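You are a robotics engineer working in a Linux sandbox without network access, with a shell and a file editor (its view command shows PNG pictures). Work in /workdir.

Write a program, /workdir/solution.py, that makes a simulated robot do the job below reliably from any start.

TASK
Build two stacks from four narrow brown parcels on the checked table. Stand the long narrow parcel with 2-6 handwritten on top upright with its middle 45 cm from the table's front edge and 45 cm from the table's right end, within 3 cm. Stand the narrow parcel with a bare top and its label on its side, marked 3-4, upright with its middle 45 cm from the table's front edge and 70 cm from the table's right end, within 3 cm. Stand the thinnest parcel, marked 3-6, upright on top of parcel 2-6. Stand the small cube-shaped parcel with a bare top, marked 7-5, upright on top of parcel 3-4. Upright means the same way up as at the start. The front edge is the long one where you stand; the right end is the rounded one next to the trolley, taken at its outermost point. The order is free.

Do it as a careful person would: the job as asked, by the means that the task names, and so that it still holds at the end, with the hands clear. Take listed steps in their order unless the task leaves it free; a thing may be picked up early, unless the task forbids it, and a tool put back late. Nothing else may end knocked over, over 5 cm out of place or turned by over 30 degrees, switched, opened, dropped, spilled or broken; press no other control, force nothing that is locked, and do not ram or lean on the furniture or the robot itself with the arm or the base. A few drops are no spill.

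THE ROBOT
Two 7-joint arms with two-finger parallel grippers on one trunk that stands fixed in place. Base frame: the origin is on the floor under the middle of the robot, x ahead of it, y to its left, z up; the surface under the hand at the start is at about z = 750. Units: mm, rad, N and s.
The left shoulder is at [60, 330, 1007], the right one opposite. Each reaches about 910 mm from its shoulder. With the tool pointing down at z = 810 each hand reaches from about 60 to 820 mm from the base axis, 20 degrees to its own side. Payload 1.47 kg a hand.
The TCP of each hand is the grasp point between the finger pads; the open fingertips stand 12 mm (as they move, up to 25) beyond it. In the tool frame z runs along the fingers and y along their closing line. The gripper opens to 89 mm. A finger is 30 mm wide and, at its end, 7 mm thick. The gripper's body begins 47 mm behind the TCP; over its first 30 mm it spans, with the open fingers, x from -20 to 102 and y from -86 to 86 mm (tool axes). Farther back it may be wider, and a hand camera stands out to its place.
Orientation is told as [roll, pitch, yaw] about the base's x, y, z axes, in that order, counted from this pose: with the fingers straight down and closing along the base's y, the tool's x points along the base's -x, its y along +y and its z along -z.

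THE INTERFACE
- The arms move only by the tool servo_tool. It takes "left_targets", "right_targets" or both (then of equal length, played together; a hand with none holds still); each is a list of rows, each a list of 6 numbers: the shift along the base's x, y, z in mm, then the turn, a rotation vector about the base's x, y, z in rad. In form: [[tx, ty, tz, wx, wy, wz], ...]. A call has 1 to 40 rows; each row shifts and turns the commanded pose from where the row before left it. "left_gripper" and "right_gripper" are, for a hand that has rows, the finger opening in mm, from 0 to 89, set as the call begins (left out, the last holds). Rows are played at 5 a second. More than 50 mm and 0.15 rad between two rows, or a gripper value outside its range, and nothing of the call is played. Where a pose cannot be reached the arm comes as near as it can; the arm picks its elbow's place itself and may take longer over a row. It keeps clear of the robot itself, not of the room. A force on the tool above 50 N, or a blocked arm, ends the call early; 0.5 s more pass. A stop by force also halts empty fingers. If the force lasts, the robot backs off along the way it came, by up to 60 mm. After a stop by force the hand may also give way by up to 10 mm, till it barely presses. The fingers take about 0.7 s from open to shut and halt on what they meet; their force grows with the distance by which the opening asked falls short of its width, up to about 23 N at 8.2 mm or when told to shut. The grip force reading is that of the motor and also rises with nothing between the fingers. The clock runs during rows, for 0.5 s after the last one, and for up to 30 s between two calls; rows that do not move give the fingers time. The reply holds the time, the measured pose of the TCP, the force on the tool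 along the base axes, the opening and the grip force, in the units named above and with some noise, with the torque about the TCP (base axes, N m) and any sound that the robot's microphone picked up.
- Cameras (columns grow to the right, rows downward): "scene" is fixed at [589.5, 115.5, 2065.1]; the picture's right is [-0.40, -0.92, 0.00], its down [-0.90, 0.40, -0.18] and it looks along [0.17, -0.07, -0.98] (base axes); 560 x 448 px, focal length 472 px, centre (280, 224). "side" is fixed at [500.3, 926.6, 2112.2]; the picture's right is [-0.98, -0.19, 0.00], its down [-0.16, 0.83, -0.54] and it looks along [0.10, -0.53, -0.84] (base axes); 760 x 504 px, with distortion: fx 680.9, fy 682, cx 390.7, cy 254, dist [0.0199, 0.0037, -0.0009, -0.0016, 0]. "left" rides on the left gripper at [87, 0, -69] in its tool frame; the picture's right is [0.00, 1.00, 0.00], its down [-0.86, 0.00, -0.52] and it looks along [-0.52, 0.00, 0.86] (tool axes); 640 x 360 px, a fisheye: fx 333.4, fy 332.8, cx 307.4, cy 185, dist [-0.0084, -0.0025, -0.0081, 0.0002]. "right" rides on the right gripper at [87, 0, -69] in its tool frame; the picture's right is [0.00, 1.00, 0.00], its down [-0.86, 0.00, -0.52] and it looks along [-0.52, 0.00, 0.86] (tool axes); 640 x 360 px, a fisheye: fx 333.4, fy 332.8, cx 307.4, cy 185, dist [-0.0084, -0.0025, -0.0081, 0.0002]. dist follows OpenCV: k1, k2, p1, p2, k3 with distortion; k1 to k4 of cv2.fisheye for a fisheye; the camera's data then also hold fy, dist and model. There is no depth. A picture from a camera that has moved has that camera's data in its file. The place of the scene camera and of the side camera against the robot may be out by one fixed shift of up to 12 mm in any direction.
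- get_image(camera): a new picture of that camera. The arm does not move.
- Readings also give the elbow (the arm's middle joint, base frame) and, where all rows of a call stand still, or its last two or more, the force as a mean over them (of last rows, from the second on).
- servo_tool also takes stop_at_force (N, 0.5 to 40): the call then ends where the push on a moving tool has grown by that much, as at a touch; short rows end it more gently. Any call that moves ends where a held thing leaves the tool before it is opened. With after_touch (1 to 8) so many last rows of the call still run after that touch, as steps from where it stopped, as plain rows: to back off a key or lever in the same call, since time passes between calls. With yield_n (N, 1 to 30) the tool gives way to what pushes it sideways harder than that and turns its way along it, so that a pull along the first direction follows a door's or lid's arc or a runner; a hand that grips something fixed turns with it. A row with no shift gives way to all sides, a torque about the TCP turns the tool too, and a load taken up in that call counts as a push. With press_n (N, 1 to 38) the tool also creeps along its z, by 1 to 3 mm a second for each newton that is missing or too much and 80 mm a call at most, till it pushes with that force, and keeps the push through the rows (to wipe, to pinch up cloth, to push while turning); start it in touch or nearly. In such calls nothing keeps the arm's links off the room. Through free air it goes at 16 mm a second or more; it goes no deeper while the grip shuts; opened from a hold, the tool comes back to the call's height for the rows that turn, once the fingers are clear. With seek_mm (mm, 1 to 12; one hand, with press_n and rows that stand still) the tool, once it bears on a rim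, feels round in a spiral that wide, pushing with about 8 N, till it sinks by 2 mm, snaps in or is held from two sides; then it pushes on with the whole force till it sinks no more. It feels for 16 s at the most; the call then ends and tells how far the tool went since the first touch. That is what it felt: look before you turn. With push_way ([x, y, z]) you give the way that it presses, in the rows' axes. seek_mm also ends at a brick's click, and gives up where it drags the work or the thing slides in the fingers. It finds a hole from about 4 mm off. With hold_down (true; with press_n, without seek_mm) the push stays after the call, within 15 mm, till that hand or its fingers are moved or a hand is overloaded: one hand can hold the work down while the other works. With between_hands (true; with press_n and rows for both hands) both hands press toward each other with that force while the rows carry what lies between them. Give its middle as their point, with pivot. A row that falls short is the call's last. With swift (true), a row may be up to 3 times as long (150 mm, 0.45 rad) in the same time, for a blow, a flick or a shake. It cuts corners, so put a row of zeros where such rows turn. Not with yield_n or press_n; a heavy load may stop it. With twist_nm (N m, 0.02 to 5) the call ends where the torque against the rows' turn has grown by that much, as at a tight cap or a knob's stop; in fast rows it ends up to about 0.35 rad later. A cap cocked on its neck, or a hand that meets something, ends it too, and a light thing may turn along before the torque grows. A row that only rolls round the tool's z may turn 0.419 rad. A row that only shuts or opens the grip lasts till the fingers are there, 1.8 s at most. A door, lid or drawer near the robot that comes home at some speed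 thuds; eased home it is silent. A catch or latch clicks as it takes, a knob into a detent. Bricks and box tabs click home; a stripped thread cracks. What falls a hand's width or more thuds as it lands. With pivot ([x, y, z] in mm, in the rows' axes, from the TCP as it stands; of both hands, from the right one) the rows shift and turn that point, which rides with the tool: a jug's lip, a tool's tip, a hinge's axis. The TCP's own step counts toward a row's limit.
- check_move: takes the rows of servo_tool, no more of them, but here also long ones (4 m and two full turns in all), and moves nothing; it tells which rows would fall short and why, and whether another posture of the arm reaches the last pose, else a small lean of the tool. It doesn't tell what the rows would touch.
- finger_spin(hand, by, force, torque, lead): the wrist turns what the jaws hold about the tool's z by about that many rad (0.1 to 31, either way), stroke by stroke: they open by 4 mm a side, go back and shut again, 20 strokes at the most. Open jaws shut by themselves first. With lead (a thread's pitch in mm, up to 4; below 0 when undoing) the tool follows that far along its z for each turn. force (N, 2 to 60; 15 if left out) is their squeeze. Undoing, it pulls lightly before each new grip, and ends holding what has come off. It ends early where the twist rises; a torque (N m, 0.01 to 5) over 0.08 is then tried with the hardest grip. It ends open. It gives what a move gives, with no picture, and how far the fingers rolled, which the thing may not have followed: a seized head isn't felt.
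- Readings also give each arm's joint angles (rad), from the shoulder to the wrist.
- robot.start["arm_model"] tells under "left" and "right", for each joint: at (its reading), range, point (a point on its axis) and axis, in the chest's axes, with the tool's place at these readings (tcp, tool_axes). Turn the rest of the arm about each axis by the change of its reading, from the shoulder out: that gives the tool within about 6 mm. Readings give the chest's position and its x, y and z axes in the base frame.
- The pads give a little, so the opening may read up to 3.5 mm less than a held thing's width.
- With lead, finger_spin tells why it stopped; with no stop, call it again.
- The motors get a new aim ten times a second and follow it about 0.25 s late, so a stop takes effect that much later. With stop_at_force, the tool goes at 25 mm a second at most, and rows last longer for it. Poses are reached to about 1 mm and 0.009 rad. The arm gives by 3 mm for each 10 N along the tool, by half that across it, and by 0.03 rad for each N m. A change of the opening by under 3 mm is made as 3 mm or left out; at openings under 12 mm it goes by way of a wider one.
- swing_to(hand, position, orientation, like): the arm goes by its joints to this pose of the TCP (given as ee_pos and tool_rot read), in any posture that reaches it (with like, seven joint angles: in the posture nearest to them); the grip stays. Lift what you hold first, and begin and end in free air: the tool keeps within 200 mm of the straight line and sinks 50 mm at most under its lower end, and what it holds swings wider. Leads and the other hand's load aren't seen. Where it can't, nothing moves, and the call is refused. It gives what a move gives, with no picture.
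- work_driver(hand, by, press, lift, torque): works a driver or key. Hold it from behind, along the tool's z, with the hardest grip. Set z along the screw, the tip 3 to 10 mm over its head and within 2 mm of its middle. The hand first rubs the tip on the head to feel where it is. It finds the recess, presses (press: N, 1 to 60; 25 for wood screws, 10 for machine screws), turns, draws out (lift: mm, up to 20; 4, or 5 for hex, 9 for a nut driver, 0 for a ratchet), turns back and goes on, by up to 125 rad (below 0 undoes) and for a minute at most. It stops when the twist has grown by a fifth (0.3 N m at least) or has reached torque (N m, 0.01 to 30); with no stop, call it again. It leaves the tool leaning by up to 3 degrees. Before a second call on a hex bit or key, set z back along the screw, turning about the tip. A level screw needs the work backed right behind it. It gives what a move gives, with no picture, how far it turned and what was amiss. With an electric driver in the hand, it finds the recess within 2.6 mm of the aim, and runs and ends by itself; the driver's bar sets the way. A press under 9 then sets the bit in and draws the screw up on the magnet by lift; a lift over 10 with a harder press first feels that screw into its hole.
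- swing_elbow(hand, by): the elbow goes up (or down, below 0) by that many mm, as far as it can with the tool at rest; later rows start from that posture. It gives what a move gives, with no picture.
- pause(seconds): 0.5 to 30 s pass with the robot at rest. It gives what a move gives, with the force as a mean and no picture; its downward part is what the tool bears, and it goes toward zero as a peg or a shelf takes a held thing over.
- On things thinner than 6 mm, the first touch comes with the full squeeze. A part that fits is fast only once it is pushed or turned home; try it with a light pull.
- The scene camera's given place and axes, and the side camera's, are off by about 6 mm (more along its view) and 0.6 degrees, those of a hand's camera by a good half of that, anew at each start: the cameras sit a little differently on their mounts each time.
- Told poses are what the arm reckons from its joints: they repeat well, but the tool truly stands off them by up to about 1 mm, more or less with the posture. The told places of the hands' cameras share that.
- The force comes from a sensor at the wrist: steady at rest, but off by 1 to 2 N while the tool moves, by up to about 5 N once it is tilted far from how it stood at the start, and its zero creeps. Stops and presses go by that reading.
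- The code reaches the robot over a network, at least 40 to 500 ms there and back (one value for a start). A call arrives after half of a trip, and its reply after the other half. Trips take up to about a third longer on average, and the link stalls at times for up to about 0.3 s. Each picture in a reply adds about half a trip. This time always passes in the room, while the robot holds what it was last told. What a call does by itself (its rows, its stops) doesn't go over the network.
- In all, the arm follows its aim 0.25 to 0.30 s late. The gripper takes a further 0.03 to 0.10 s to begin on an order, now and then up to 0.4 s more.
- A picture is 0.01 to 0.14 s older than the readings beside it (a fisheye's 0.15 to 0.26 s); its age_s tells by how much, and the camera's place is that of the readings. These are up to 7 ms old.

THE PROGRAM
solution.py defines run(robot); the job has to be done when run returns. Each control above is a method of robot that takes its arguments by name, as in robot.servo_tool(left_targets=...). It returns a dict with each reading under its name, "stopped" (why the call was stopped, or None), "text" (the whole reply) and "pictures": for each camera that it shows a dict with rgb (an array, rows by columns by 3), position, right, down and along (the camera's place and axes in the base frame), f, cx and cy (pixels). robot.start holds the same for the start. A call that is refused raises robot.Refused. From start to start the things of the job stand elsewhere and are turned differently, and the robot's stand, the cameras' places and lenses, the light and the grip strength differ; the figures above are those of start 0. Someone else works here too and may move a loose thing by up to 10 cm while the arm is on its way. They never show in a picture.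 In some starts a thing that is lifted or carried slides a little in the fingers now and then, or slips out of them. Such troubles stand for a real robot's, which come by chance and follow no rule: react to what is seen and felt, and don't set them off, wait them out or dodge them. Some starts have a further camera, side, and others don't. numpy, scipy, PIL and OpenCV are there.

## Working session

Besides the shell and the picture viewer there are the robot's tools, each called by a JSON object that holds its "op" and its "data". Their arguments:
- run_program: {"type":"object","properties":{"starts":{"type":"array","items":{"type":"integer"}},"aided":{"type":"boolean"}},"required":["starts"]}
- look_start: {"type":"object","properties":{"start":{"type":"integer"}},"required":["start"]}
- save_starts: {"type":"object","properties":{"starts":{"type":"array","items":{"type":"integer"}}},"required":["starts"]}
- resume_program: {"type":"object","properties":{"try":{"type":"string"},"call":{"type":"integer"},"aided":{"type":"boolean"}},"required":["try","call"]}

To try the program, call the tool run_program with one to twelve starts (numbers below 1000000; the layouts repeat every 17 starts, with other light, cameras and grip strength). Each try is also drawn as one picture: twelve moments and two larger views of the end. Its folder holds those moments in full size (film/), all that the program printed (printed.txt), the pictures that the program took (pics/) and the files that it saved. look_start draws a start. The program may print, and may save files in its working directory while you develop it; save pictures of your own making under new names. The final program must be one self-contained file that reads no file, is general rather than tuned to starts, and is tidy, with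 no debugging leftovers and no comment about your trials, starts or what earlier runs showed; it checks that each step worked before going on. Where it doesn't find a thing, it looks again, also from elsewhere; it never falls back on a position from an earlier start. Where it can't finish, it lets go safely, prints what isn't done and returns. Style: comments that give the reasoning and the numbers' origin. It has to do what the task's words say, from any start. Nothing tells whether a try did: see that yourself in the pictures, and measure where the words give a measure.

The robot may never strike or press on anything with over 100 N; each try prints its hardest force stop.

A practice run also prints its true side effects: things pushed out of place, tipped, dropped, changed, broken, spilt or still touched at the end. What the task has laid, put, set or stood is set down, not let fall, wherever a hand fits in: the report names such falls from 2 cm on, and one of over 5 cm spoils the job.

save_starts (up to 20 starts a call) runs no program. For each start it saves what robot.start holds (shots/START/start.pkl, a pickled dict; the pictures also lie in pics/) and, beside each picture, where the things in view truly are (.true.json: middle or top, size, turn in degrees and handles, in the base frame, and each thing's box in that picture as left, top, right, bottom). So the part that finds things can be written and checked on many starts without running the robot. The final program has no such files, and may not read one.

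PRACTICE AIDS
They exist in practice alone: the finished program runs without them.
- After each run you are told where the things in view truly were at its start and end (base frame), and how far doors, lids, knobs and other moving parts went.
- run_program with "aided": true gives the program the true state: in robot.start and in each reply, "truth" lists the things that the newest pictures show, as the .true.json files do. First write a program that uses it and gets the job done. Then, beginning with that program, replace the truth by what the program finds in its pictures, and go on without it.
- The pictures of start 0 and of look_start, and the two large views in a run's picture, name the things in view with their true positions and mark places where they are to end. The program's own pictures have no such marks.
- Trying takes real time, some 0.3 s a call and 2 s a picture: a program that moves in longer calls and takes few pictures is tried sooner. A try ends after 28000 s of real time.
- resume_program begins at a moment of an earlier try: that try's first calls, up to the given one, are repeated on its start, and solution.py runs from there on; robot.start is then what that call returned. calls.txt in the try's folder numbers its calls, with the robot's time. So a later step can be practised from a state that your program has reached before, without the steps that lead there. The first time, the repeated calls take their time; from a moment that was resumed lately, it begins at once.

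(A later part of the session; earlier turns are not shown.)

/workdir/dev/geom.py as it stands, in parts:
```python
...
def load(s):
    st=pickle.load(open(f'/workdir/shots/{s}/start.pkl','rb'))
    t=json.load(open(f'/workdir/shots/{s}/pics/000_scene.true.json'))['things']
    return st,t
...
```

```bash
cd /workdir && ls runs/016_start251; sed -n 85,100p runs/016_start251/calls.txt | cut -c1-400; cat runs/016_start251/printed.txt
```

```text
calls.txt
debug.txt
film
film.png
log.pkl
pics
printed.txt
solution.py
85 145.1 s get_image
86 147.5 s servo_tool
87 147.8 s get_image
88 150.1 s servo_tool
89 152.1 s servo_tool
90 154.3 s servo_tool
91 157.4 s servo_tool
92 158.4 s servo_tool
93 159.4 s servo_tool
94 160.5 s servo_tool
95 163.3 s servo_tool
96 163.7 s get_image
97 164.1 s get_image
98 166.4 s servo_tool
99 166.7 s get_image
100 167.1 s get_image
Looking again: parcel 2-6 isn't where it was expected
Looking again: stopped in row 7 (right hand): the held thing left the tool; the commanded pose is now the measured one
Looking again: stopped in row 7 (right hand): the held thing left the tool; the commanded pose is now the measured one
Looking again: the left hand didn't reach its pose
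Looking again: the right hand didn't reach its pose
Looking again: the right hand didn't reach its pose
Looking again: the right hand didn't reach its pose
Looking again: the right hand didn't reach its pose
Not seen in place: parcel 3-6
```

```bash
cd /workdir && cat > /tmp/i.py <<'E'
import pickle,sys
import numpy as np
L=pickle.load(open('runs/016_start251/log.pkl','rb'))
for i,(n,kw,r) in enumerate(L):
    if n=='servo_tool' or n=='start':
        print(i,r['clock'],r['right_ee_pos'],r['right_tool_rot'],r['right_joint angles'],r['right_elbow'])
for i in range(88,96):
    print(i,L[i][2]['text'][:700].replace('\n',' | '))
am=L[0][2]['arm_model']
for h in ('left','right'):
    print(h,am[h])
E
python3 /tmp/i.py
```

```text
0 0.0 [380.6, -91.5, 1095.5] [0.0, 0.0, 0.0] [0.822, -0.265, -0.155, 1.944, -0.04, 1.461, -2.464] [48.1, -355.1, 1302.9]
1 5.9 [560.3, -190.7, 1150.3] [0.0, 0.351, 3.138] [0.412, -0.112, -0.089, 1.752, -0.129, 1.171, 0.354] [79.0, -327.0, 1304.0]
4 9.0 [690.3, -230.4, 1150.8] [0.001, 0.698, 3.138] [0.333, 0.068, -0.154, 1.735, -0.182, 0.66, 0.291] [129.8, -314.1, 1296.1]
8 19.8 [503.0, -105.5, 915.7] [0.0, 0.349, 3.14] [0.454, -0.023, 0.058, 2.33, -0.325, 0.552, 0.766] [100.1, -307.1, 1301.0]
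10 21.7 [502.8, -104.9, 902.1] [0.002, 0.349, 3.133] [0.45, 0.005, 0.058, 2.339, -0.351, 0.518, 0.799] [107.2, -304.1, 1300.1]
11 25.1 [502.8, -104.6, 839.0] [0.002, 0.349, 3.133] [0.454, 0.145, 0.03, 2.375, -0.504, 0.353, 0.942] [144.0, -287.0, 1289.0]
12 26.9 [502.8, -105.2, 840.0] [0.0, 0.349, 3.133] [0.45, 0.141, 0.03, 2.379, -0.499, 0.349, 0.937] [143.1, -287.9, 1289.8]
14 28.8 [502.4, -104.9, 866.7] [0.0, 0.349, 3.133] [0.443, 0.077, 0.052, 2.37, -0.426, 0.421, 0.869] [126.1, -295.0, 1295.2]
16 33.0 [757.7, -48.0, 866.9] [0.0, 0.351, 3.135] [0.403, 0.885, 0.023, 1.126, -0.22, 0.82, 0.546] [299.3, -227.1, 1151.9]
17 34.2 [757.7, -48.0, 866.9] [0.002, 0.355, 3.136] [0.405, 0.883, 0.021, 1.129, -0.222, 0.815, 0.55] [297.9, -226.8, 1152.1]
18 35.7 [757.8, -48.0, 866.9] [0.0, 0.345, 3.134] [0.401, 0.89, 0.024, 1.115, -0.216, 0.829, 0.543] [299.1, -226.9, 1150.9]
19 37.7 [757.8, -47.7, 959.4] [-0.002, 0.349, 3.135] [0.405, 0.833, 0.035, 0.951, -0.194, 1.045, 0.501] [291.0, -228.9, 1165.1]
21 41.4 [559.6, -189.6, 1149.1] [-0.004, 0.346, 3.135] [0.304, -0.11, 0.012, 1.751, -0.112, 1.173, 0.349] [78.9, -323.0, 1304.0]
24 44.4 [689.5, -230.0, 1150.1] [-0.003, 0.695, 3.136] [0.232, 0.066, -0.049, 1.735, -0.187, 0.663, 0.295] [130.9, -316.0, 1296.0]
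28 53.8 [714.9, -50.6, 914.2] [0.0, 0.344, -3.1] [0.41, 0.661, 0.033, 1.368, -0.208, 0.803, 0.513] [261.9, -240.2, 1206.0]
30 55.7 [715.4, -50.1, 901.9] [0.0, 0.346, -3.1] [0.412, 0.675, 0.03, 1.381, -0.211, 0.775, 0.518] [265.1, -238.9, 1203.0]
31 59.1 [715.3, -50.3, 838.1] [0.0, 0.344, -3.1] [0.419, 0.757, 0.014, 1.429, -0.229, 0.644, 0.548] [279.0, -231.9, 1184.1]
32 61.1 [715.5, -49.9, 839.2] [0.0, 0.344, -3.093] [0.415, 0.757, 0.017, 1.429, -0.229, 0.646, 0.538] [279.0, -233.0, 1184.1]
34 63.0 [715.6, -50.1, 866.2] [0.0, 0.344, -3.093] [0.414, 0.717, 0.024, 1.415, -0.22, 0.698, 0.525] [271.9, -236.2, 1193.0]
36 65.0 [757.7, -47.4, 865.6] [0.0, 0.34, 3.138] [0.41, 0.894, 0.012, 1.11, -0.197, 0.834, 0.531] [298.9, -225.0, 1148.8]
37 67.4 [759.0, -47.2, 839.7] [-0.002, 0.342, 3.138] [0.412, 0.932, 0.007, 1.119, -0.201, 0.785, 0.538] [303.9, -222.9, 1140.0]
38 68.9 [758.1, -46.8, 839.5] [-0.002, 0.342, 3.138] [0.412, 0.929, 0.007, 1.126, -0.201, 0.784, 0.539] [303.9, -222.9, 1140.0]
39 71.3 [758.1, -47.1, 960.0] [-0.002, 0.342, 3.138] [0.414, 0.845, 0.019, 0.927, -0.175, 1.063, 0.489] [291.8, -227.0, 1161.9]
42 76.7 [439.7, -350.1, 1129.7] [0.0, 0.354, 3.138] [0.187, -0.616, -0.176, 2.234, -0.12, 1.164, 0.054] [-62.9, -363.0, 1275.8]
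44 78.6 [439.6, -350.0, 1129.5] [0.0, 0.354, 3.138] [0.187, -0.616, -0.176, 2.234, -0.12, 1.162, 0.056] [-62.9, -363.0, 1275.8]
45 82.0 [439.7, -350.0, 1129.5] [0.0, 0.354, 3.138] [0.187, -0.616, -0.176, 2.234, -0.12, 1.162, 0.056] [-62.9, -363.0, 1275.8]
46 83.8 [439.5, -350.0, 1129.6] [0.0, 0.354, 3.138] [0.187, -0.616, -0.176, 2.234, -0.12, 1.162, 0.056] [-62.9, -363.0, 1275.8]
48 85.6 [439.7, -350.0, 1129.5] [0.0, 0.354, 3.138] [0.187, -0.616, -0.176, 2.234, -0.12, 1.162, 0.056] [-62.9, -363.0, 1275.8]
50 89.9 [439.7, -350.0, 1129.5] [0.0, 0.354, 3.138] [0.187, -0.616, -0.176, 2.234, -0.12, 1.162, 0.056] [-62.9, -363.0, 1275.8]
51 91.2 [439.7, -350.0, 1129.5] [0.0, 0.354, 3.138] [0.187, -0.616, -0.176, 2.234, -0.12, 1.162, 0.056] [-62.9, -363.0, 1275.8]
52 92.7 [439.6, -350.0, 1129.5] [0.0, 0.354, 3.138] [0.187, -0.616, -0.176, 2.234, -0.12, 1.162, 0.056] [-62.9, -363.0, 1275.8]
53 94.7 [439.6, -350.0, 1129.5] [0.0, 0.354, 3.138] [0.187, -0.616, -0.176, 2.234, -0.12, 1.162, 0.056] [-62.9, -363.0, 1275.8]
56 99.9 [533.8, -253.6, 913.6] [-0.002, 0.352, -1.679] [0.614, 0.082, -0.6, 2.152, 0.499, 0.939, -1.749] [131.9, -315.0, 1294.9]
58 101.8 [535.4, -253.9, 901.2] [-0.002, 0.353, -1.67] [0.606, 0.113, -0.595, 2.155, 0.529, 0.922, -1.787] [140.0, -311.2, 1293.0]
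59 105.2 [536.0, -254.4, 837.3] [0.0, 0.353, -1.67] [0.623, 0.26, -0.606, 2.194, 0.709, 0.819, -1.951] [172.1, -286.2, 1278.9]
60 107.0 [536.0, -254.5, 837.5] [0.0, 0.353, -1.67] [0.623, 0.26, -0.606, 2.192, 0.709, 0.82, -1.951] [172.1, -286.2, 1278.9]
62 108.9 [535.5, -254.8, 865.3] [0.0, 0.353, -1.67] [0.635, 0.192, -0.623, 2.183, 0.627, 0.86, -1.878] [157.1, -296.9, 1286.0]
64 114.1 [759.9, -197.4, 865.2] [0.0, 0.359, 3.138] [0.787, 0.895, -0.829, 1.424, 0.764, 0.771, -0.192] [264.0, -180.0, 1163.1]
66 116.9 [760.0, -198.1, 985.7] [-0.002, 0.354, 3.136] [0.768, 0.771, -0.895, 1.258, 0.623, 1.023, -0.098] [251.9, -201.1, 1193.9]
67 118.4 [759.9, -198.2, 985.4] [0.0, 0.354, 3.136] [0.768, 0.771, -0.894, 1.258, 0.623, 1.023, -0.098] [251.9, -201.1, 1193.9]
68 121.6 [559.7, -189.5, 1150.3] [0.0, 0.353, 3.138] [1.559, -0.271, -1.065, 1.74, -0.419, 1.234, 0.555] [104.9, -384.0, 1295.9]
71 124.8 [689.8, -229.6, 1150.4] [0.002, 0.702, -3.14] [2.138, -0.209, -1.841, 1.721, -0.532, 0.721, 0.506] [143.0, -366.0, 1290.9]
76 133.9 [722.1, -203.6, 915.5] [0.002, 0.393, 3.07] [2.648, -0.707, -2.222, 1.604, -0.922, 0.846, 0.822] [268.9, -394.9, 1209.1]
78 135.8 [723.3, -203.2, 902.2] [0.002, 0.394, 3.061] [2.662, -0.726, -2.239, 1.607, -0.946, 0.827, 0.85] [273.0, -395.0, 1205.0]
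79 139.2 [723.3, -203.1, 839.4] [0.002, 0.394, 3.061] [2.71, -0.803, -2.334, 1.635, -1.042, 0.723, 0.93] [290.1, -394.0, 1184.2]
80 141.1 [723.3, -203.3, 839.8] [0.002, 0.394, 3.061] [2.71, -0.803, -2.334, 1.637, -1.042, 0.723, 0.93] [289.9, -394.0, 1185.0]
82 143.0 [723.1, -203.3, 867.8] [0.002, 0.392, 3.061] [2.683, -0.766, -2.286, 1.63, -1.0, 0.77, 0.894] [282.0, -395.0, 1194.0]
84 144.8 [758.7, -198.2, 867.5] [0.002, 0.393, 3.138] [2.752, -0.874, -2.304, 1.45, -0.976, 0.81, 0.74] [304.0, -388.0, 1167.9]
86 147.5 [759.1, -197.9, 988.1] [0.002, 0.393, 3.138] [2.733, -0.775, -2.171, 1.3, -0.859, 1.051, 0.621] [285.2, -380.0, 1196.0]
88 150.1 [759.5, -75.7, 988.3] [0.0, 0.391, -3.138] [3.061, -0.92, -2.189, 1.016, -0.969, 1.201, 0.74] [313.9, -308.0, 1161.0]
89 152.1 [759.5, -75.6, 988.1] [-0.002, 0.393, -3.136] [3.06, -0.92, -2.189, 1.018, -0.967, 1.199, 0.74] [313.9, -308.0, 1161.0]
90 154.3 [758.0, -75.1, 1042.8] [0.0, 0.391, -3.136] [3.065, -1.127, -1.613, 0.803, -1.482, 1.555, 0.726] [329.0, -297.9, 1130.8]
91 157.4 [759.0, -77.0, 1043.0] [-0.002, 0.393, -3.136] [3.065, -1.127, -1.613, 0.799, -1.482, 1.553, 0.723] [329.0, -297.9, 1130.8]
92 158.4 [758.0, -76.4, 1047.0] [-0.002, 0.393, -3.136] [3.07, -1.122, -1.613, 0.791, -1.48, 1.56, 0.719] [327.9, -296.9, 1132.1]
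93 159.4 [757.5, -77.8, 1051.3] [0.002, 0.4, -3.136] [3.061, -1.115, -1.609, 0.801, -1.48, 1.559, 0.723] [327.0, -299.0, 1134.0]
94 160.5 [756.3, -78.4, 1057.0] [-0.009, 0.403, -3.14] [3.053, -1.108, -1.602, 0.808, -1.475, 1.559, 0.724] [326.9, -301.0, 1135.9]
95 163.3 [559.8, -190.9, 1149.4] [0.0, 0.353, 3.142] [2.208, -0.958, -1.042, 1.667, -1.166, 1.742, 0.958] [229.9, -483.9, 1197.1]
98 166.4 [690.1, -230.9, 1149.1] [-0.002, 0.7, 3.136] [2.21, -1.042, -1.199, 1.644, -1.531, 1.396, 0.873] [245.0, -496.0, 1171.0]
111 188.2 [440.2, -350.7, 1129.4] [0.003, 0.351, 3.142] [1.606, -1.272, -0.688, 2.122, -1.058, 1.847, 0.831] [102.9, -597.1, 1132.2]
113 190.1 [440.2, -350.7, 1129.4] [0.003, 0.351, 3.142] [1.606, -1.272, -0.688, 2.122, -1.058, 1.847, 0.831] [102.9, -597.1, 1132.2]
115 192.0 [440.2, -350.7, 1129.4] [0.003, 0.351, 3.142] [1.606, -1.272, -0.688, 2.122, -1.058, 1.847, 0.831] [102.9, -597.1, 1132.2]
116 195.4 [440.2, -350.7, 1129.4] [0.003, 0.351, 3.142] [1.606, -1.272, -0.688, 2.122, -1.058, 1.845, 0.831] [102.9, -597.1, 1132.2]
117 197.6 [440.1, -350.8, 1129.4] [0.003, 0.351, 3.142] [1.606, -1.272, -0.688, 2.122, -1.058, 1.845, 0.831] [102.9, -597.1, 1132.2]
119 199.5 [440.2, -350.7, 1129.4] [0.003, 0.351, 3.142] [1.606, -1.272, -0.688, 2.122, -1.058, 1.845, 0.831] [102.9, -597.1, 1132.2]
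121 202.3 [440.2, -350.7, 1129.4] [0.003, 0.351, 3.142] [1.606, -1.272, -0.688, 2.122, -1.058, 1.845, 0.831] [102.9, -597.1, 1132.2]
123 206.8 [440.2, -350.7, 1129.4] [0.003, 0.351, 3.142] [1.606, -1.272, -0.688, 2.122, -1.058, 1.845, 0.831] [102.0, -597.0, 1132.0]
124 209.0 [440.2, -350.7, 1129.4] [0.003, 0.351, 3.142] [1.606, -1.272, -0.688, 2.122, -1.058, 1.845, 0.831] [102.0, -597.0, 1132.0]
125 210.7 [440.2, -350.7, 1129.4] [0.003, 0.351, 3.142] [1.606, -1.272, -0.688, 2.122, -1.058, 1.845, 0.831] [102.0, -597.0, 1132.0]
126 212.9 [440.2, -350.7, 1129.4] [0.003, 0.351, 3.142] [1.604, -1.272, -0.688, 2.122, -1.058, 1.845, 0.831] [102.0, -597.0, 1132.0]
131 221.1 [560.4, -190.6, 1149.8] [0.003, 0.351, 3.142] [2.161, -0.883, -1.082, 1.669, -1.093, 1.676, 0.93] [216.1, -479.8, 1211.9]
134 224.1 [690.0, -230.3, 1149.2] [0.007, 0.7, -3.138] [2.182, -0.965, -1.253, 1.644, -1.456, 1.325, 0.864] [234.1, -490.9, 1187.0]
140 238.8 [440.7, -350.9, 1129.1] [0.004, 0.353, -3.14] [1.538, -1.223, -0.703, 2.133, -1.018, 1.778, 0.798] [85.1, -592.9, 1144.0]
88 clock: 150.1 | left_ee_pos: [440.3, 349.0, 1129.6] | left_tool_rot: [-0.002, 0.347, 3.138] | left_force: [-0.1, 0.2, -0.9] | left_ft_torque: [0.01, -0.06, 0.0] | left_width: 88.8 | left_finger_force: 0.1 | left_joint angles: [0.154, -0.606, -0.152, 2.225, -0.099, 1.168, 0.033] | left_elbow: [-61.2, 356.9, 1277.0] | right_ee_pos: [759.5, -75.7, 988.3] | right_tool_rot: [0.0, 0.391, -3.138] | right_force: [-0.3, -0.4, 0.3] | right_ft_torque: [0.05, -0.03, 0.03] | right_width: 0.0 | right_finger_force: 22.1 | right_joint angles: [3.061, -0.92, -2.189, 1.016, -0.969, 1.201, 0.74] | right_elbow: [313.9, -308.0, 1161.0] | right joints allow a turn about the tool's z of: [2.269, -3.84] | chest position: [-0.1, -0.2, 1006.9] | chest axe
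89 clock: 152.1 | left_ee_pos: [440.3, 349.1, 1129.6] | left_tool_rot: [-0.002, 0.347, 3.138] | left_force: [-0.1, 0.4, -0.8] | left_mean force: [-0.1, 0.28, -0.83] | left_ft_torque: [-0.03, -0.07, -0.01] | left_width: 88.8 | left_finger_force: 0.0 | left_joint angles: [0.154, -0.606, -0.152, 2.225, -0.098, 1.168, 0.033] | left_elbow: [-61.2, 356.9, 1277.0] | right_ee_pos: [759.5, -75.6, 988.1] | right_tool_rot: [-0.002, 0.393, -3.136] | right_force: [-0.2, -0.2, 0.0] | right_mean force: [-0.12, -0.17, -0.06] | right_ft_torque: [0.02, -0.03, 0.01] | right_width: 88.8 | right_finger_force: 0.1 | right_joint angles: [3.06, -0.92, -2.189, 1.018, -0.967, 1.199, 0.74] | right_elbow: [313.9, -308.0, 1161.0] | right joints allow a turn ab
90 clock: 154.3 | left_ee_pos: [479.7, 296.9, 1136.1] | left_tool_rot: [-0.002, 0.347, 3.138] | left_force: [0.0, 0.3, -0.9] | left_ft_torque: [-0.03, -0.05, 0.0] | left_width: 88.8 | left_finger_force: 0.0 | left_joint angles: [0.187, -0.457, -0.07, 2.108, -0.079, 1.145, 0.134] | left_elbow: [-20.0, 349.0, 1292.9] | right_ee_pos: [758.0, -75.1, 1042.8] | right_tool_rot: [0.0, 0.391, -3.136] | right_force: [-0.2, -0.1, -0.1] | right_ft_torque: [0.01, -0.03, 0.03] | right_width: 88.8 | right_finger_force: 0.0 | right_joint angles: [3.065, -1.127, -1.613, 0.803, -1.482, 1.555, 0.726] | right_elbow: [329.0, -297.9, 1130.8] | right hand out of reach, approached as far as the arm can: row 3 (row 3: joint 1 at its end (1 is at the sh
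91 clock: 157.4 | left_ee_pos: [560.1, 188.7, 1150.4] | left_tool_rot: [-0.002, 0.347, 3.138] | left_force: [-0.1, 0.5, -0.8] | left_mean force: [0.16, 0.24, -0.79] | left_ft_torque: [-0.05, -0.06, -0.01] | left_width: 88.8 | left_finger_force: 0.1 | left_joint angles: [0.237, -0.108, 0.075, 1.747, -0.105, 1.173, 0.335] | left_elbow: [78.9, 321.1, 1304.0] | right_ee_pos: [759.0, -77.0, 1043.0] | right_tool_rot: [-0.002, 0.393, -3.136] | right_force: [-0.2, -0.1, 0.0] | right_mean force: [-0.15, -0.11, 0.06] | right_ft_torque: [0.0, -0.03, 0.02] | right_width: 88.8 | right_finger_force: 0.0 | right_joint angles: [3.065, -1.127, -1.613, 0.799, -1.482, 1.553, 0.723] | right_elbow: [329.0, -297.9, 1130.8] | left joints allow a turn abo
92 clock: 158.4 | left_ee_pos: [560.1, 188.8, 1150.4] | left_tool_rot: [-0.002, 0.347, 3.138] | left_force: [-0.1, 0.4, -0.8] | left_ft_torque: [-0.04, -0.05, -0.01] | left_width: 88.8 | left_finger_force: 0.0 | left_joint angles: [0.237, -0.108, 0.075, 1.747, -0.105, 1.173, 0.335] | left_elbow: [78.9, 321.1, 1304.0] | right_ee_pos: [758.0, -76.4, 1047.0] | right_tool_rot: [-0.002, 0.393, -3.136] | right_force: [-0.1, -0.2, 0.0] | right_ft_torque: [0.02, -0.02, 0.02] | right_width: 88.8 | right_finger_force: 0.0 | right_joint angles: [3.07, -1.122, -1.613, 0.791, -1.48, 1.56, 0.719] | right_elbow: [327.9, -296.9, 1132.1] | right hand out of reach, approached as far as the arm can: row 1 (row 1: joint 1 at its end (1 is at the s
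93 clock: 159.4 | left_ee_pos: [560.1, 188.8, 1150.4] | left_tool_rot: [-0.002, 0.347, 3.138] | left_force: [0.0, 0.3, -0.8] | left_ft_torque: [-0.03, -0.04, 0.0] | left_width: 88.8 | left_finger_force: 0.3 | left_joint angles: [0.237, -0.108, 0.075, 1.747, -0.105, 1.173, 0.335] | left_elbow: [78.9, 321.1, 1304.0] | right_ee_pos: [757.5, -77.8, 1051.3] | right_tool_rot: [0.002, 0.4, -3.136] | right_force: [-0.1, 0.0, -0.1] | right_ft_torque: [0.0, -0.01, 0.01] | right_width: 88.8 | right_finger_force: 0.2 | right_joint angles: [3.061, -1.115, -1.609, 0.801, -1.48, 1.559, 0.723] | right_elbow: [327.0, -299.0, 1134.0] | right hand out of reach, approached as far as the arm can: row 1 (row 1: joint 1 at its end (1 is at the should
94 clock: 160.5 | left_ee_pos: [560.1, 188.8, 1150.4] | left_tool_rot: [-0.002, 0.347, 3.138] | left_force: [0.0, 0.3, -0.8] | left_ft_torque: [-0.03, -0.05, 0.0] | left_width: 88.8 | left_finger_force: 0.0 | left_joint angles: [0.237, -0.108, 0.075, 1.747, -0.105, 1.173, 0.335] | left_elbow: [78.9, 321.1, 1304.0] | right_ee_pos: [756.3, -78.4, 1057.0] | right_tool_rot: [-0.009, 0.403, -3.14] | right_force: [-0.1, -0.2, -0.1] | right_ft_torque: [0.03, -0.03, 0.02] | right_width: 88.8 | right_finger_force: 0.0 | right_joint angles: [3.053, -1.108, -1.602, 0.808, -1.475, 1.559, 0.724] | right_elbow: [326.9, -301.0, 1135.9] | right hand out of reach, approached as far as the arm can: row 1 (row 1: joint 1 at its end (1 is at the s
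95 clock: 163.3 | left_ee_pos: [560.3, 188.9, 1150.3] | left_tool_rot: [-0.002, 0.347, 3.138] | left_force: [-0.1, 0.4, -0.9] | left_mean force: [-0.16, 0.26, -0.91] | left_ft_torque: [-0.03, -0.07, -0.01] | left_width: 88.8 | left_finger_force: 0.1 | left_joint angles: [0.237, -0.108, 0.075, 1.747, -0.105, 1.173, 0.335] | left_elbow: [78.9, 321.1, 1304.0] | right_ee_pos: [559.8, -190.9, 1149.4] | right_tool_rot: [0.0, 0.353, 3.142] | right_force: [-0.2, 0.0, 0.0] | right_mean force: [-0.85, -0.29, -0.01] | right_ft_torque: [-0.01, -0.03, 0.0] | right_width: 88.8 | right_finger_force: 0.1 | right_joint angles: [2.208, -0.958, -1.042, 1.667, -1.166, 1.742, 0.958] | right_elbow: [229.9, -483.9, 1197.1] | left joints allow a turn abou
left {'at': [1.18839, -0.56235, -0.46129, 1.92492, -0.24295, 1.72508, -2.38953], 'range': [[-3.05433, 3.05433], [-2.02458, 2.05949], [-3.05433, 3.05433], [-0.05236, 3.15905], [-3.05433, 3.05433], [-1.65806, 3.10669], [-3.05433, 3.05433]], 'point': [[60.0, 330.0, 0.0], [60.0, 330.0, 0.0], [1.7, 474.9, 247.9], [38.2, 446.8, 272.9], [289.6, 237.1, 400.2], [289.6, 237.1, 400.2], [345.2, 185.2, 303.2]], 'axis': [[0.0, 0.0, -1.0], [0.9278, 0.3731, 0.0], [0.199, -0.4947, -0.846], [0.6903, 0.6835, -0.2373], [-0.7215, 0.675, -0.1545], [0.6831, 0.7303, 0.0004], [-0.0009, 0.0003, 1.0]], 'slides': [False, False, False, False, False, False, False], 'tcp': [345.3, 185.1, 153.4], 'tool_axes': [[-1.0, 0.0, -0.0009], [0.0, 1.0, -0.0003], [0.0009, -0.0003, -1.0]]}
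right {'at': [0.82257, -0.26581, -0.15533, 1.9443, -0.04067, 1.46032, -2.46423], 'range': [[-3.05433, 3.05433], [-2.02458, 2.05949], [-3.05433, 3.05433], [-0.05236, 3.15905], [-3.05433, 3.05433], [-1.65806, 3.10669], [-3.05433, 3.05433]], 'point': [[60.0, -330.0, 0.0], [60.0, -330.0, 0.0], [7.6, -386.4, 282.7], [47.6, -355.3, 296.3], [321.6, -139.1, 335.4], [321.6, -139.1, 335.4], [380.8, -91.5, 238.4]], 'axis': [[0.0, 0.0, 1.0], [-0.7329, 0.6803, 0.0], [-0.1787, -0.1925, 0.9649], [-0.6225, 0.7816, 0.0406], [0.7746, 0.6227, -0.1105], [-0.6265, 0.7794, 0.0003], [-0.0004, 0.0001, -1.0]], 'slides': [False, False, False, False, False, False, False], 'tcp': [380.7, -91.5, 88.6], 'tool_axes': [[-1.0, 0.0002, 0.0004], [0.0002, 1.0, 0.0001], [-0.0004, 0.0001, -1.0]]}
```

View /workdir/runs/016_start251/film.png

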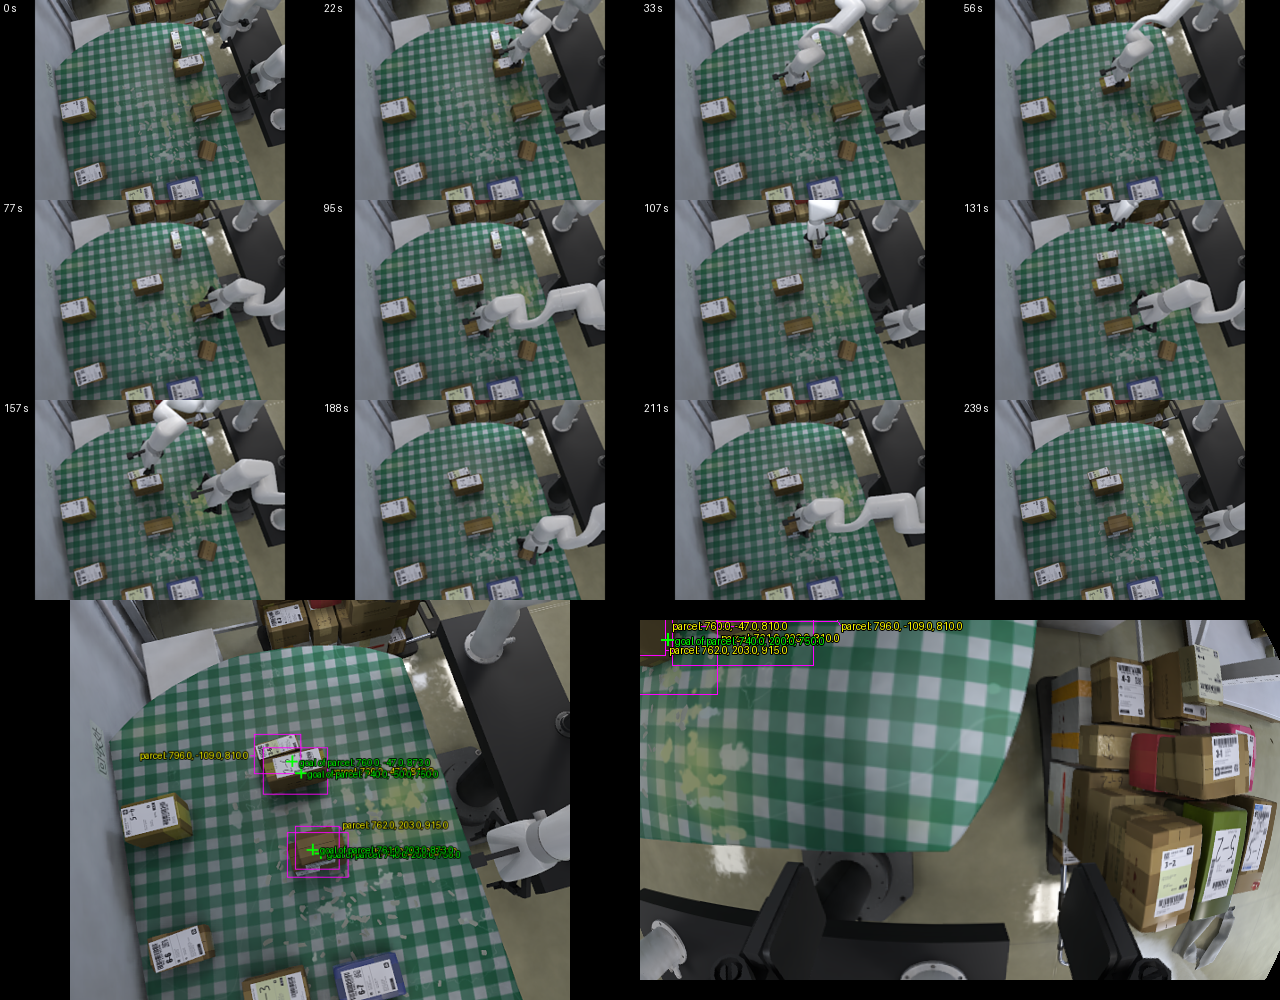

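```bash
cd /workdir && cat > /tmp/j.py <<'E'
import pickle,glob,sys
import numpy as np
rows=[]
for d in sorted(glob.glob('runs/0*_start*')):
    if d[5:8] not in sys.argv[1:]: continue
    try: L=pickle.load(open(d+'/log.pkl','rb'))
    except Exception as e: continue
    out=[]
    for h in ('left','right'):
        J=np.array([r[h+'_joint angles'] for n,kw,r in L if h+'_joint angles' in r])
        E=np.array([r[h+'_elbow'] for n,kw,r in L if h+'_elbow' in r])
        out.append(f"{h[0]} j1 {J[0,0]:5.2f} [{J[:,0].min():5.2f},{J[:,0].max():5.2f}] j3 [{J[:,2].min():5.2f},{J[:,2].max():5.2f}] j5 [{J[:,4].min():5.2f},{J[:,4].max():5.2f}] j7 [{J[1:,6].min():5.2f},{J[1:,6].max():5.2f}] ez {E[:,2].min():.0f}")
    print(d[5:],*out)
E
python3 /tmp/j.py 009 010 011 012 013 015 016; df -h . | tail -1; du -sh runs
```

```text
009_start1 l j1  0.95 [ 0.15, 0.95] j3 [-0.54,-0.04] j5 [-0.28, 0.76] j7 [-1.03, 0.54] ez 1180 r j1  0.67 [-0.00, 0.67] j3 [-0.11, 0.21] j5 [-0.58,-0.00] j7 [-0.04, 1.15] ez 1161
009_start105 l j1  0.87 [ 0.11, 2.31] j3 [-2.64, 0.04] j5 [-0.41, 0.91] j7 [-2.23, 0.76] ez 1088 r j1  0.99 [-0.07, 0.99] j3 [-0.35, 0.26] j5 [-0.57, 0.02] j7 [-0.07, 1.04] ez 1119
009_start112 l j1  0.95 [-0.01, 1.55] j3 [-1.30, 0.20] j5 [-0.64, 1.22] j7 [-1.97, 0.83] ez 1085 r j1  1.00 [-0.80, 1.00] j3 [-0.86, 1.04] j5 [-1.89, 0.44] j7 [-0.73, 1.95] ez 1073
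009_start3 l j1  0.80 [ 0.03, 1.46] j3 [-1.24, 0.13] j5 [-0.63, 0.78] j7 [-2.17, 0.79] ez 1099 r j1  1.18 [-0.02, 1.18] j3 [-0.46, 0.20] j5 [-0.52, 0.09] j7 [-0.04, 0.99] ez 1120
009_start4 l j1  0.96 [-0.03, 1.06] j3 [-0.78, 0.04] j5 [-0.49, 1.12] j7 [-1.43, 0.71] ez 1069 r j1  0.85 [ 0.07, 2.35] j3 [-2.67, 0.06] j5 [-0.82, 1.57] j7 [-1.83, 1.29] ez 1071
009_start8 l j1  1.18 [ 0.34, 2.22] j3 [-2.60,-0.15] j5 [-0.33, 1.02] j7 [-2.36, 0.55] ez 1086 r j1  1.00 [ 0.02, 1.00] j3 [-0.35, 0.16] j5 [-0.38,-0.01] j7 [-0.03, 0.74] ez 1120
010_start200 l j1  1.54 [ 0.07, 1.54] j3 [-0.75, 0.12] j5 [-0.57, 0.24] j7 [-0.01, 1.45] ez 1182 r j1  0.95 [ 0.23, 1.53] j3 [-1.27,-0.01] j5 [-0.71, 0.82] j7 [-1.97, 0.89] ez 1138
010_start201 l j1  0.92 [ 0.23, 2.15] j3 [-2.04,-0.09] j5 [-0.66, 0.89] j7 [-1.80, 0.54] ez 1113 r j1  0.93 [-0.06, 0.93] j3 [-0.26, 0.26] j5 [-0.78, 0.01] j7 [-0.06, 1.14] ez 1089
010_start202 l j1  1.28 [-0.14, 1.28] j3 [-0.68, 0.31] j5 [-0.56, 0.16] j7 [-0.11, 1.94] ez 1184 r j1  0.83 [ 0.22, 0.83] j3 [-0.27, 0.02] j5 [-0.38,-0.03] j7 [ 0.07, 0.86] ez 1134
010_start203 l j1  0.94 [-0.38, 0.94] j3 [-0.30, 0.54] j5 [-0.70, 0.21] j7 [-0.24, 1.92] ez 1093 r j1  1.08 [ 0.24, 1.26] j3 [-1.02,-0.10] j5 [-0.62, 0.83] j7 [-1.52, 0.77] ez 1118
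010_start204 l j1  1.28 [-0.11, 1.28] j3 [-0.51, 0.19] j5 [-0.41, 0.21] j7 [-0.04, 1.32] ez 1124 r j1  0.83 [-0.40, 0.83] j3 [-0.16, 0.63] j5 [-0.88, 0.22] j7 [-0.23, 1.77] ez 1090
010_start205 l j1  1.30 [ 0.33, 1.53] j3 [-1.27,-0.19] j5 [-0.66, 0.83] j7 [-1.08, 0.68] ez 1166 r j1  1.02 [ 0.15, 1.02] j3 [-0.36, 0.05] j5 [-0.44,-0.02] j7 [ 0.03, 1.07] ez 1157
010_start206 l j1  1.29 [-0.21, 1.29] j3 [-0.51, 0.29] j5 [-0.75, 0.04] j7 [-0.09, 1.33] ez 1177 r j1  0.93 [-0.10, 0.93] j3 [-0.26, 0.31] j5 [-0.57, 0.04] j7 [-0.08, 1.07] ez 1164
010_start207 l j1  0.81 [ 0.06, 2.32] j3 [-2.64, 0.09] j5 [-0.44, 0.85] j7 [-2.21, 0.79] ez 1094 r j1  1.08 [-0.04, 1.08] j3 [-0.41, 0.22] j5 [-0.54, 0.05] j7 [-0.05, 1.01] ez 1120
011_start208 l j1  1.31 [ 0.23, 2.20] j3 [-2.58,-0.12] j5 [-0.36, 1.56] j7 [-1.85, 0.75] ez 1080 r j1  1.02 [ 0.06, 2.35] j3 [-2.66, 0.12] j5 [-0.75, 1.58] j7 [-1.81, 1.25] ez 1073
011_start209 l j1  1.28 [-0.19, 1.28] j3 [-0.52, 0.22] j5 [-0.43, 0.22] j7 [-0.05, 1.17] ez 1133 r j1  0.77 [ 0.10, 1.22] j3 [-0.93, 0.09] j5 [-0.62, 1.06] j7 [-1.33, 1.21] ez 1087
011_start210 l j1  1.21 [ 0.33, 2.25] j3 [-2.61,-0.19] j5 [-0.34, 0.95] j7 [-1.54, 0.48] ez 1114 r j1  1.00 [-0.12, 1.00] j3 [-0.34, 0.32] j5 [-0.84, 0.04] j7 [-0.09, 1.46] ez 1098
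011_start211 l j1  1.33 [ 0.35, 2.20] j3 [-2.58,-0.23] j5 [-0.38, 1.03] j7 [-2.01, 0.49] ez 1107 r j1  1.07 [-0.34, 1.07] j3 [-0.38, 0.56] j5 [-0.77, 0.18] j7 [-0.21, 1.93] ez 1085
011_start212 l j1  0.91 [ 0.10, 2.13] j3 [-1.99, 0.08] j5 [-0.66, 0.94] j7 [-2.28, 0.68] ez 1101 r j1  1.18 [ 0.09, 1.18] j3 [-0.48, 0.07] j5 [-0.26, 0.12] j7 [ 0.02, 0.46] ez 1112
011_start213 l j1  1.30 [ 0.31, 1.30] j3 [-0.71,-0.22] j5 [-0.49, 0.83] j7 [-0.78, 0.44] ez 1099 r j1  1.05 [ 0.24, 1.21] j3 [-0.92,-0.09] j5 [-0.60, 0.81] j7 [-1.53, 0.76] ez 1120
011_start214 l j1  1.19 [ 0.28, 2.04] j3 [-2.51,-0.15] j5 [-0.37, 1.47] j7 [-2.10, 0.57] ez 1083 r j1  1.07 [-0.44, 1.07] j3 [-0.38, 0.67] j5 [-1.75, 0.24] j7 [-0.26, 1.86] ez 1063
011_start215 l j1  0.94 [-0.07, 0.94] j3 [-0.29, 0.25] j5 [-0.65,-0.00] j7 [-0.05, 1.07] ez 1085 r j1  1.02 [ 0.22, 1.28] j3 [-1.08,-0.10] j5 [-0.63, 0.83] j7 [-1.62, 0.70] ez 1116
011_start216 l j1  1.22 [ 0.24, 1.22] j3 [-0.73,-0.10] j5 [-0.50, 0.87] j7 [-1.55, 0.78] ez 1179 r j1  1.22 [ 0.39, 2.17] j3 [-2.57,-0.20] j5 [-0.24, 0.98] j7 [-1.98, 0.56] ez 1149
011_start217 l j1  0.94 [-0.45, 0.94] j3 [-0.32, 0.45] j5 [-0.71, 0.13] j7 [-0.17, 1.54] ez 1180 r j1  0.93 [ 0.20, 1.52] j3 [-1.26,-0.01] j5 [-0.70, 0.74] j7 [-1.95, 0.90] ez 1135
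011_start218 l j1  0.77 [ 0.05, 1.46] j3 [-1.19, 0.14] j5 [-0.64, 0.88] j7 [-1.82, 0.56] ez 1118 r j1  0.91 [-0.09, 0.91] j3 [-0.23, 0.33] j5 [-0.79, 0.02] j7 [-0.07, 1.14] ez 1098
011_start219 l j1  1.29 [-0.08, 1.29] j3 [-0.53, 0.28] j5 [-0.59, 0.10] j7 [-0.08, 1.94] ez 1186 r j1  0.59 [ 0.09, 0.59] j3 [-0.21, 0.17] j5 [-0.51, 0.01] j7 [ 0.00, 0.97] ez 1144
012_start220 l j1  1.20 [-0.22, 1.20] j3 [-0.47, 0.45] j5 [-0.66, 0.12] j7 [-0.15, 1.89] ez 1091 r j1  1.20 [ 0.20, 1.20] j3 [-0.83,-0.08] j5 [-0.56, 0.78] j7 [-1.51, 0.89] ez 1123
012_start221 l j1  1.19 [-0.13, 1.19] j3 [-0.46, 0.22] j5 [-0.44, 0.16] j7 [-0.04, 1.35] ez 1120 r j1  0.64 [-0.48, 0.64] j3 [-0.07, 0.70] j5 [-0.92, 0.27] j7 [-0.28, 1.78] ez 1093
012_start222 l j1  1.10 [ 0.28, 1.34] j3 [-1.14,-0.14] j5 [-0.62, 0.80] j7 [-1.05, 0.52] ez 1172 r j1  1.01 [ 0.16, 1.01] j3 [-0.34, 0.01] j5 [-0.44,-0.02] j7 [ 0.03, 1.06] ez 1162
012_start223 l j1  1.31 [-0.15, 1.31] j3 [-0.52, 0.22] j5 [-0.70, 0.12] j7 [-0.05, 1.28] ez 1172 r j1  1.01 [-0.02, 1.01] j3 [-0.35, 0.21] j5 [-0.51, 0.00] j7 [-0.05, 0.91] ez 1160
012_start224 l j1  1.10 [ 0.34, 2.08] j3 [-2.53,-0.15] j5 [-0.29, 1.13] j7 [-2.33, 0.64] ez 1095 r j1  0.99 [-0.07, 0.99] j3 [-0.33, 0.27] j5 [-0.56, 0.03] j7 [-0.08, 1.03] ez 1119
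012_start225 l j1  1.50 [ 0.36, 3.06] j3 [-2.91,-0.26] j5 [-1.18, 0.39] j7 [-0.99, 0.78] ez 1077 r j1  1.23 [ 0.21, 2.30] j3 [-2.63,-0.08] j5 [-0.48, 1.58] j7 [-1.80, 1.01] ez 1068
012_start226 l j1  1.05 [-0.22, 1.05] j3 [-0.38, 0.27] j5 [-0.67, 0.11] j7 [-0.07, 1.39] ez 1134 r j1  0.78 [ 0.10, 1.19] j3 [-0.90, 0.09] j5 [-0.62, 1.03] j7 [-1.30, 1.22] ez 1085
012_start227 l j1  1.48 [ 0.36, 2.19] j3 [-2.58,-0.28] j5 [-0.46, 1.15] j7 [-1.68, 0.44] ez 1107 r j1  1.22 [-0.13, 1.22] j3 [-0.48, 0.34] j5 [-0.85, 0.07] j7 [-0.10, 1.48] ez 1087
012_start228 l j1  1.49 [ 0.40, 3.07] j3 [-2.52,-0.35] j5 [-1.57, 0.28] j7 [-1.18, 0.97] ez 1076 r j1  0.63 [-0.68, 0.63] j3 [-0.09, 0.90] j5 [-0.85, 0.36] j7 [-0.36, 1.99] ez 1096
012_start229 l j1  1.11 [-0.32, 1.11] j3 [-0.42, 0.49] j5 [-0.58, 0.17] j7 [-0.20, 2.07] ez 1105 r j1  1.19 [ 0.13, 1.19] j3 [-0.45,-0.03] j5 [-0.25, 0.12] j7 [ 0.02, 0.40] ez 1119
012_start230 l j1  1.08 [ 0.16, 1.08] j3 [-0.60,-0.13] j5 [-0.43, 0.71] j7 [-0.69, 0.52] ez 1094 r j1  1.06 [ 0.23, 1.18] j3 [-0.89,-0.09] j5 [-0.58, 0.81] j7 [-1.54, 0.76] ez 1124
012_start231 l j1  0.94 [ 0.00, 2.33] j3 [-2.65, 0.19] j5 [-0.61, 1.30] j7 [-2.04, 0.99] ez 1079 r j1  1.05 [-0.63, 1.05] j3 [-0.37, 0.85] j5 [-1.75, 0.33] j7 [-0.33, 1.84] ez 1078
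013_start232 l j1  0.82 [-0.14, 0.82] j3 [-0.24, 0.31] j5 [-0.69, 0.07] j7 [-0.11, 1.08] ez 1096 r j1  0.99 [ 0.19, 1.17] j3 [-0.88,-0.08] j5 [-0.58, 0.81] j7 [-1.61, 0.73] ez 1120
013_start233 l j1  0.87 [ 0.04, 0.87] j3 [-0.47, 0.07] j5 [-0.45, 0.77] j7 [-1.49, 0.83] ez 1179 r j1  0.99 [ 0.29, 2.24] j3 [-2.61,-0.12] j5 [-0.24, 0.86] j7 [-1.95, 0.59] ez 1153
013_start234 l j1  0.95 [-0.46, 0.95] j3 [-0.31, 0.58] j5 [-0.73, 0.20] j7 [-0.23, 1.56] ez 1180 r j1  0.70 [ 0.11, 1.36] j3 [-1.15, 0.13] j5 [-0.66, 0.65] j7 [-1.91, 0.96] ez 1141
013_start235 l j1  0.95 [ 0.12, 1.31] j3 [-1.10,-0.02] j5 [-0.60, 0.84] j7 [-1.77, 0.53] ez 1119 r j1  1.07 [-0.04, 1.07] j3 [-0.38, 0.24] j5 [-0.75, 0.02] j7 [-0.07, 1.12] ez 1089
013_start236 l j1  1.28 [-0.15, 1.28] j3 [-0.53, 0.33] j5 [-0.56, 0.15] j7 [-0.12, 1.92] ez 1189 r j1  1.01 [ 0.26, 1.01] j3 [-0.35,-0.08] j5 [-0.30, 0.09] j7 [ 0.06, 0.81] ez 1146
013_start237 l j1  0.84 [-0.43, 0.84] j3 [-0.25, 0.65] j5 [-0.76, 0.23] j7 [-0.25, 1.97] ez 1094 r j1  1.16 [ 0.35, 2.24] j3 [-2.60,-0.22] j5 [-0.23, 0.99] j7 [-1.66, 0.69] ez 1112
013_start238 l j1  1.19 [-0.14, 1.19] j3 [-0.46, 0.24] j5 [-0.47, 0.13] j7 [-0.05, 1.37] ez 1119 r j1  0.80 [-0.43, 0.80] j3 [-0.19, 0.65] j5 [-0.88, 0.23] j7 [-0.25, 1.76] ez 1089
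013_start239 l j1  1.17 [ 0.31, 1.17] j3 [-0.78,-0.17] j5 [-0.37, 0.82] j7 [-1.06, 0.54] ez 1179 r j1  0.90 [ 0.13, 0.90] j3 [-0.24, 0.06] j5 [-0.47,-0.04] j7 [ 0.01, 1.09] ez 1160
013_start240 l j1  1.20 [ 0.11, 1.20] j3 [-0.66,-0.00] j5 [-0.70, 0.14] j7 [ 0.06, 1.29] ez 1180 r j1  0.98 [-0.03, 0.98] j3 [-0.31, 0.23] j5 [-0.52, 0.00] j7 [-0.05, 0.91] ez 1163
013_start241 l j1  1.03 [ 0.19, 2.29] j3 [-2.63,-0.04] j5 [-0.36, 0.98] j7 [-2.27, 0.72] ez 1098 r j1  1.00 [-0.07, 1.00] j3 [-0.32, 0.25] j5 [-0.56, 0.04] j7 [-0.07, 1.03] ez 1120
013_start242 l j1  0.88 [ 0.11, 1.49] j3 [-1.21,-0.02] j5 [-0.63, 1.40] j7 [-1.75, 0.74] ez 1081 r j1  1.02 [ 0.06, 2.35] j3 [-2.67, 0.12] j5 [-0.74, 1.55] j7 [-1.80, 1.23] ez 1072
013_start243 l j1  0.87 [-0.25, 0.87] j3 [-0.46, 0.38] j5 [-0.55, 0.10] j7 [-0.13, 1.24] ez 1136 r j1  0.90 [ 0.17, 1.27] j3 [-0.97, 0.03] j5 [-0.62, 1.10] j7 [-1.36, 1.16] ez 1086
015_start1003 l j1  1.33 [-0.14, 1.33] j3 [-0.66, 0.26] j5 [-0.53, 0.23] j7 [-0.06, 1.43] ez 1102 r j1  1.01 [-0.42, 1.01] j3 [-0.35, 0.66] j5 [-0.94, 0.22] j7 [-0.25, 1.83] ez 1097
015_start1005 l j1  1.17 [-0.10, 1.17] j3 [-0.45, 0.22] j5 [-0.78, 0.01] j7 [-0.06, 1.35] ez 1176 r j1  0.90 [-0.06, 0.90] j3 [-0.24, 0.27] j5 [-0.53, 0.02] j7 [-0.06, 0.93] ez 1165
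015_start1010 l j1  1.31 [ 0.33, 2.25] j3 [-2.61,-0.21] j5 [-0.36, 1.00] j7 [-1.99, 0.48] ez 1107 r j1  1.02 [-0.35, 1.02] j3 [-0.34, 0.57] j5 [-0.77, 0.19] j7 [-0.21, 1.94] ez 1087
016_start1003 l j1  1.33 [-0.10, 1.33] j3 [-0.66, 0.18] j5 [-0.41, 0.26] j7 [-0.03, 1.32] ez 1116 r j1  1.01 [-0.38, 1.01] j3 [-0.35, 0.62] j5 [-0.86, 0.18] j7 [-0.21, 1.75] ez 1094
016_start1005 l j1  1.17 [-0.19, 1.17] j3 [-0.45, 0.28] j5 [-0.76, 0.04] j7 [-0.08, 1.34] ez 1175 r j1  0.90 [-0.05, 0.90] j3 [-0.24, 0.25] j5 [-0.53, 0.01] j7 [-0.06, 0.92] ez 1164
016_start244 l j1  1.00 [ 0.18, 1.25] j3 [-1.04,-0.08] j5 [-0.58, 0.86] j7 [-1.48, 0.56] ez 1123 r j1  1.16 [-0.09, 1.16] j3 [-0.44, 0.30] j5 [-0.83, 0.04] j7 [-0.09, 1.47] ez 1089
016_start245 l j1  1.28 [ 0.35, 2.21] j3 [-2.59,-0.24] j5 [-0.40, 1.04] j7 [-2.00, 0.47] ez 1075 r j1  0.76 [-0.53, 0.76] j3 [-0.14, 0.75] j5 [-0.82, 0.29] j7 [-0.30, 1.98] ez 1092
016_start246 l j1  1.11 [ 0.31, 2.12] j3 [-2.55,-0.13] j5 [-0.31, 1.13] j7 [-2.35, 0.57] ez 1090 r j1  1.00 [ 0.07, 1.00] j3 [-0.33, 0.05] j5 [-0.20, 0.06] j7 [ 0.02, 0.41] ez 1121
016_start247 l j1  1.16 [ 0.23, 1.16] j3 [-0.54,-0.18] j5 [-0.39, 0.76] j7 [-0.72, 0.48] ez 1093 r j1  0.85 [ 0.12, 1.07] j3 [-0.79, 0.01] j5 [-0.54, 0.77] j7 [-1.51, 0.83] ez 1121
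016_start248 l j1  1.50 [ 0.36, 3.06] j3 [-2.86,-0.25] j5 [-1.55, 0.36] j7 [-1.32, 0.94] ez 1081 r j1  0.99 [-0.43, 0.99] j3 [-0.33, 0.66] j5 [-1.76, 0.24] j7 [-0.25, 1.85] ez 1061
016_start249 l j1  1.09 [-0.06, 1.09] j3 [-0.40, 0.21] j5 [-0.56,-0.01] j7 [-0.03, 0.99] ez 1098 r j1  1.00 [ 0.19, 1.25] j3 [-0.95,-0.08] j5 [-0.61, 0.81] j7 [-1.60, 0.72] ez 1124
016_start250 l j1  1.18 [ 0.23, 1.18] j3 [-0.72,-0.11] j5 [-0.48, 0.88] j7 [-1.56, 0.77] ez 1178 r j1  1.21 [ 0.30, 2.23] j3 [-2.60,-0.13] j5 [-0.24, 0.87] j7 [-1.94, 0.61] ez 1153
016_start251 l j1  1.19 [-0.01, 1.19] j3 [-0.46, 0.21] j5 [-0.61, 0.02] j7 [-0.05, 1.47] ez 1196 r j1  0.82 [ 0.19, 3.07] j3 [-2.33, 0.06] j5 [-1.53, 0.76] j7 [-1.95, 0.96] ez 1131
/dev/vda        252G  5.4G   76G   7% /
3.6G	runs
```

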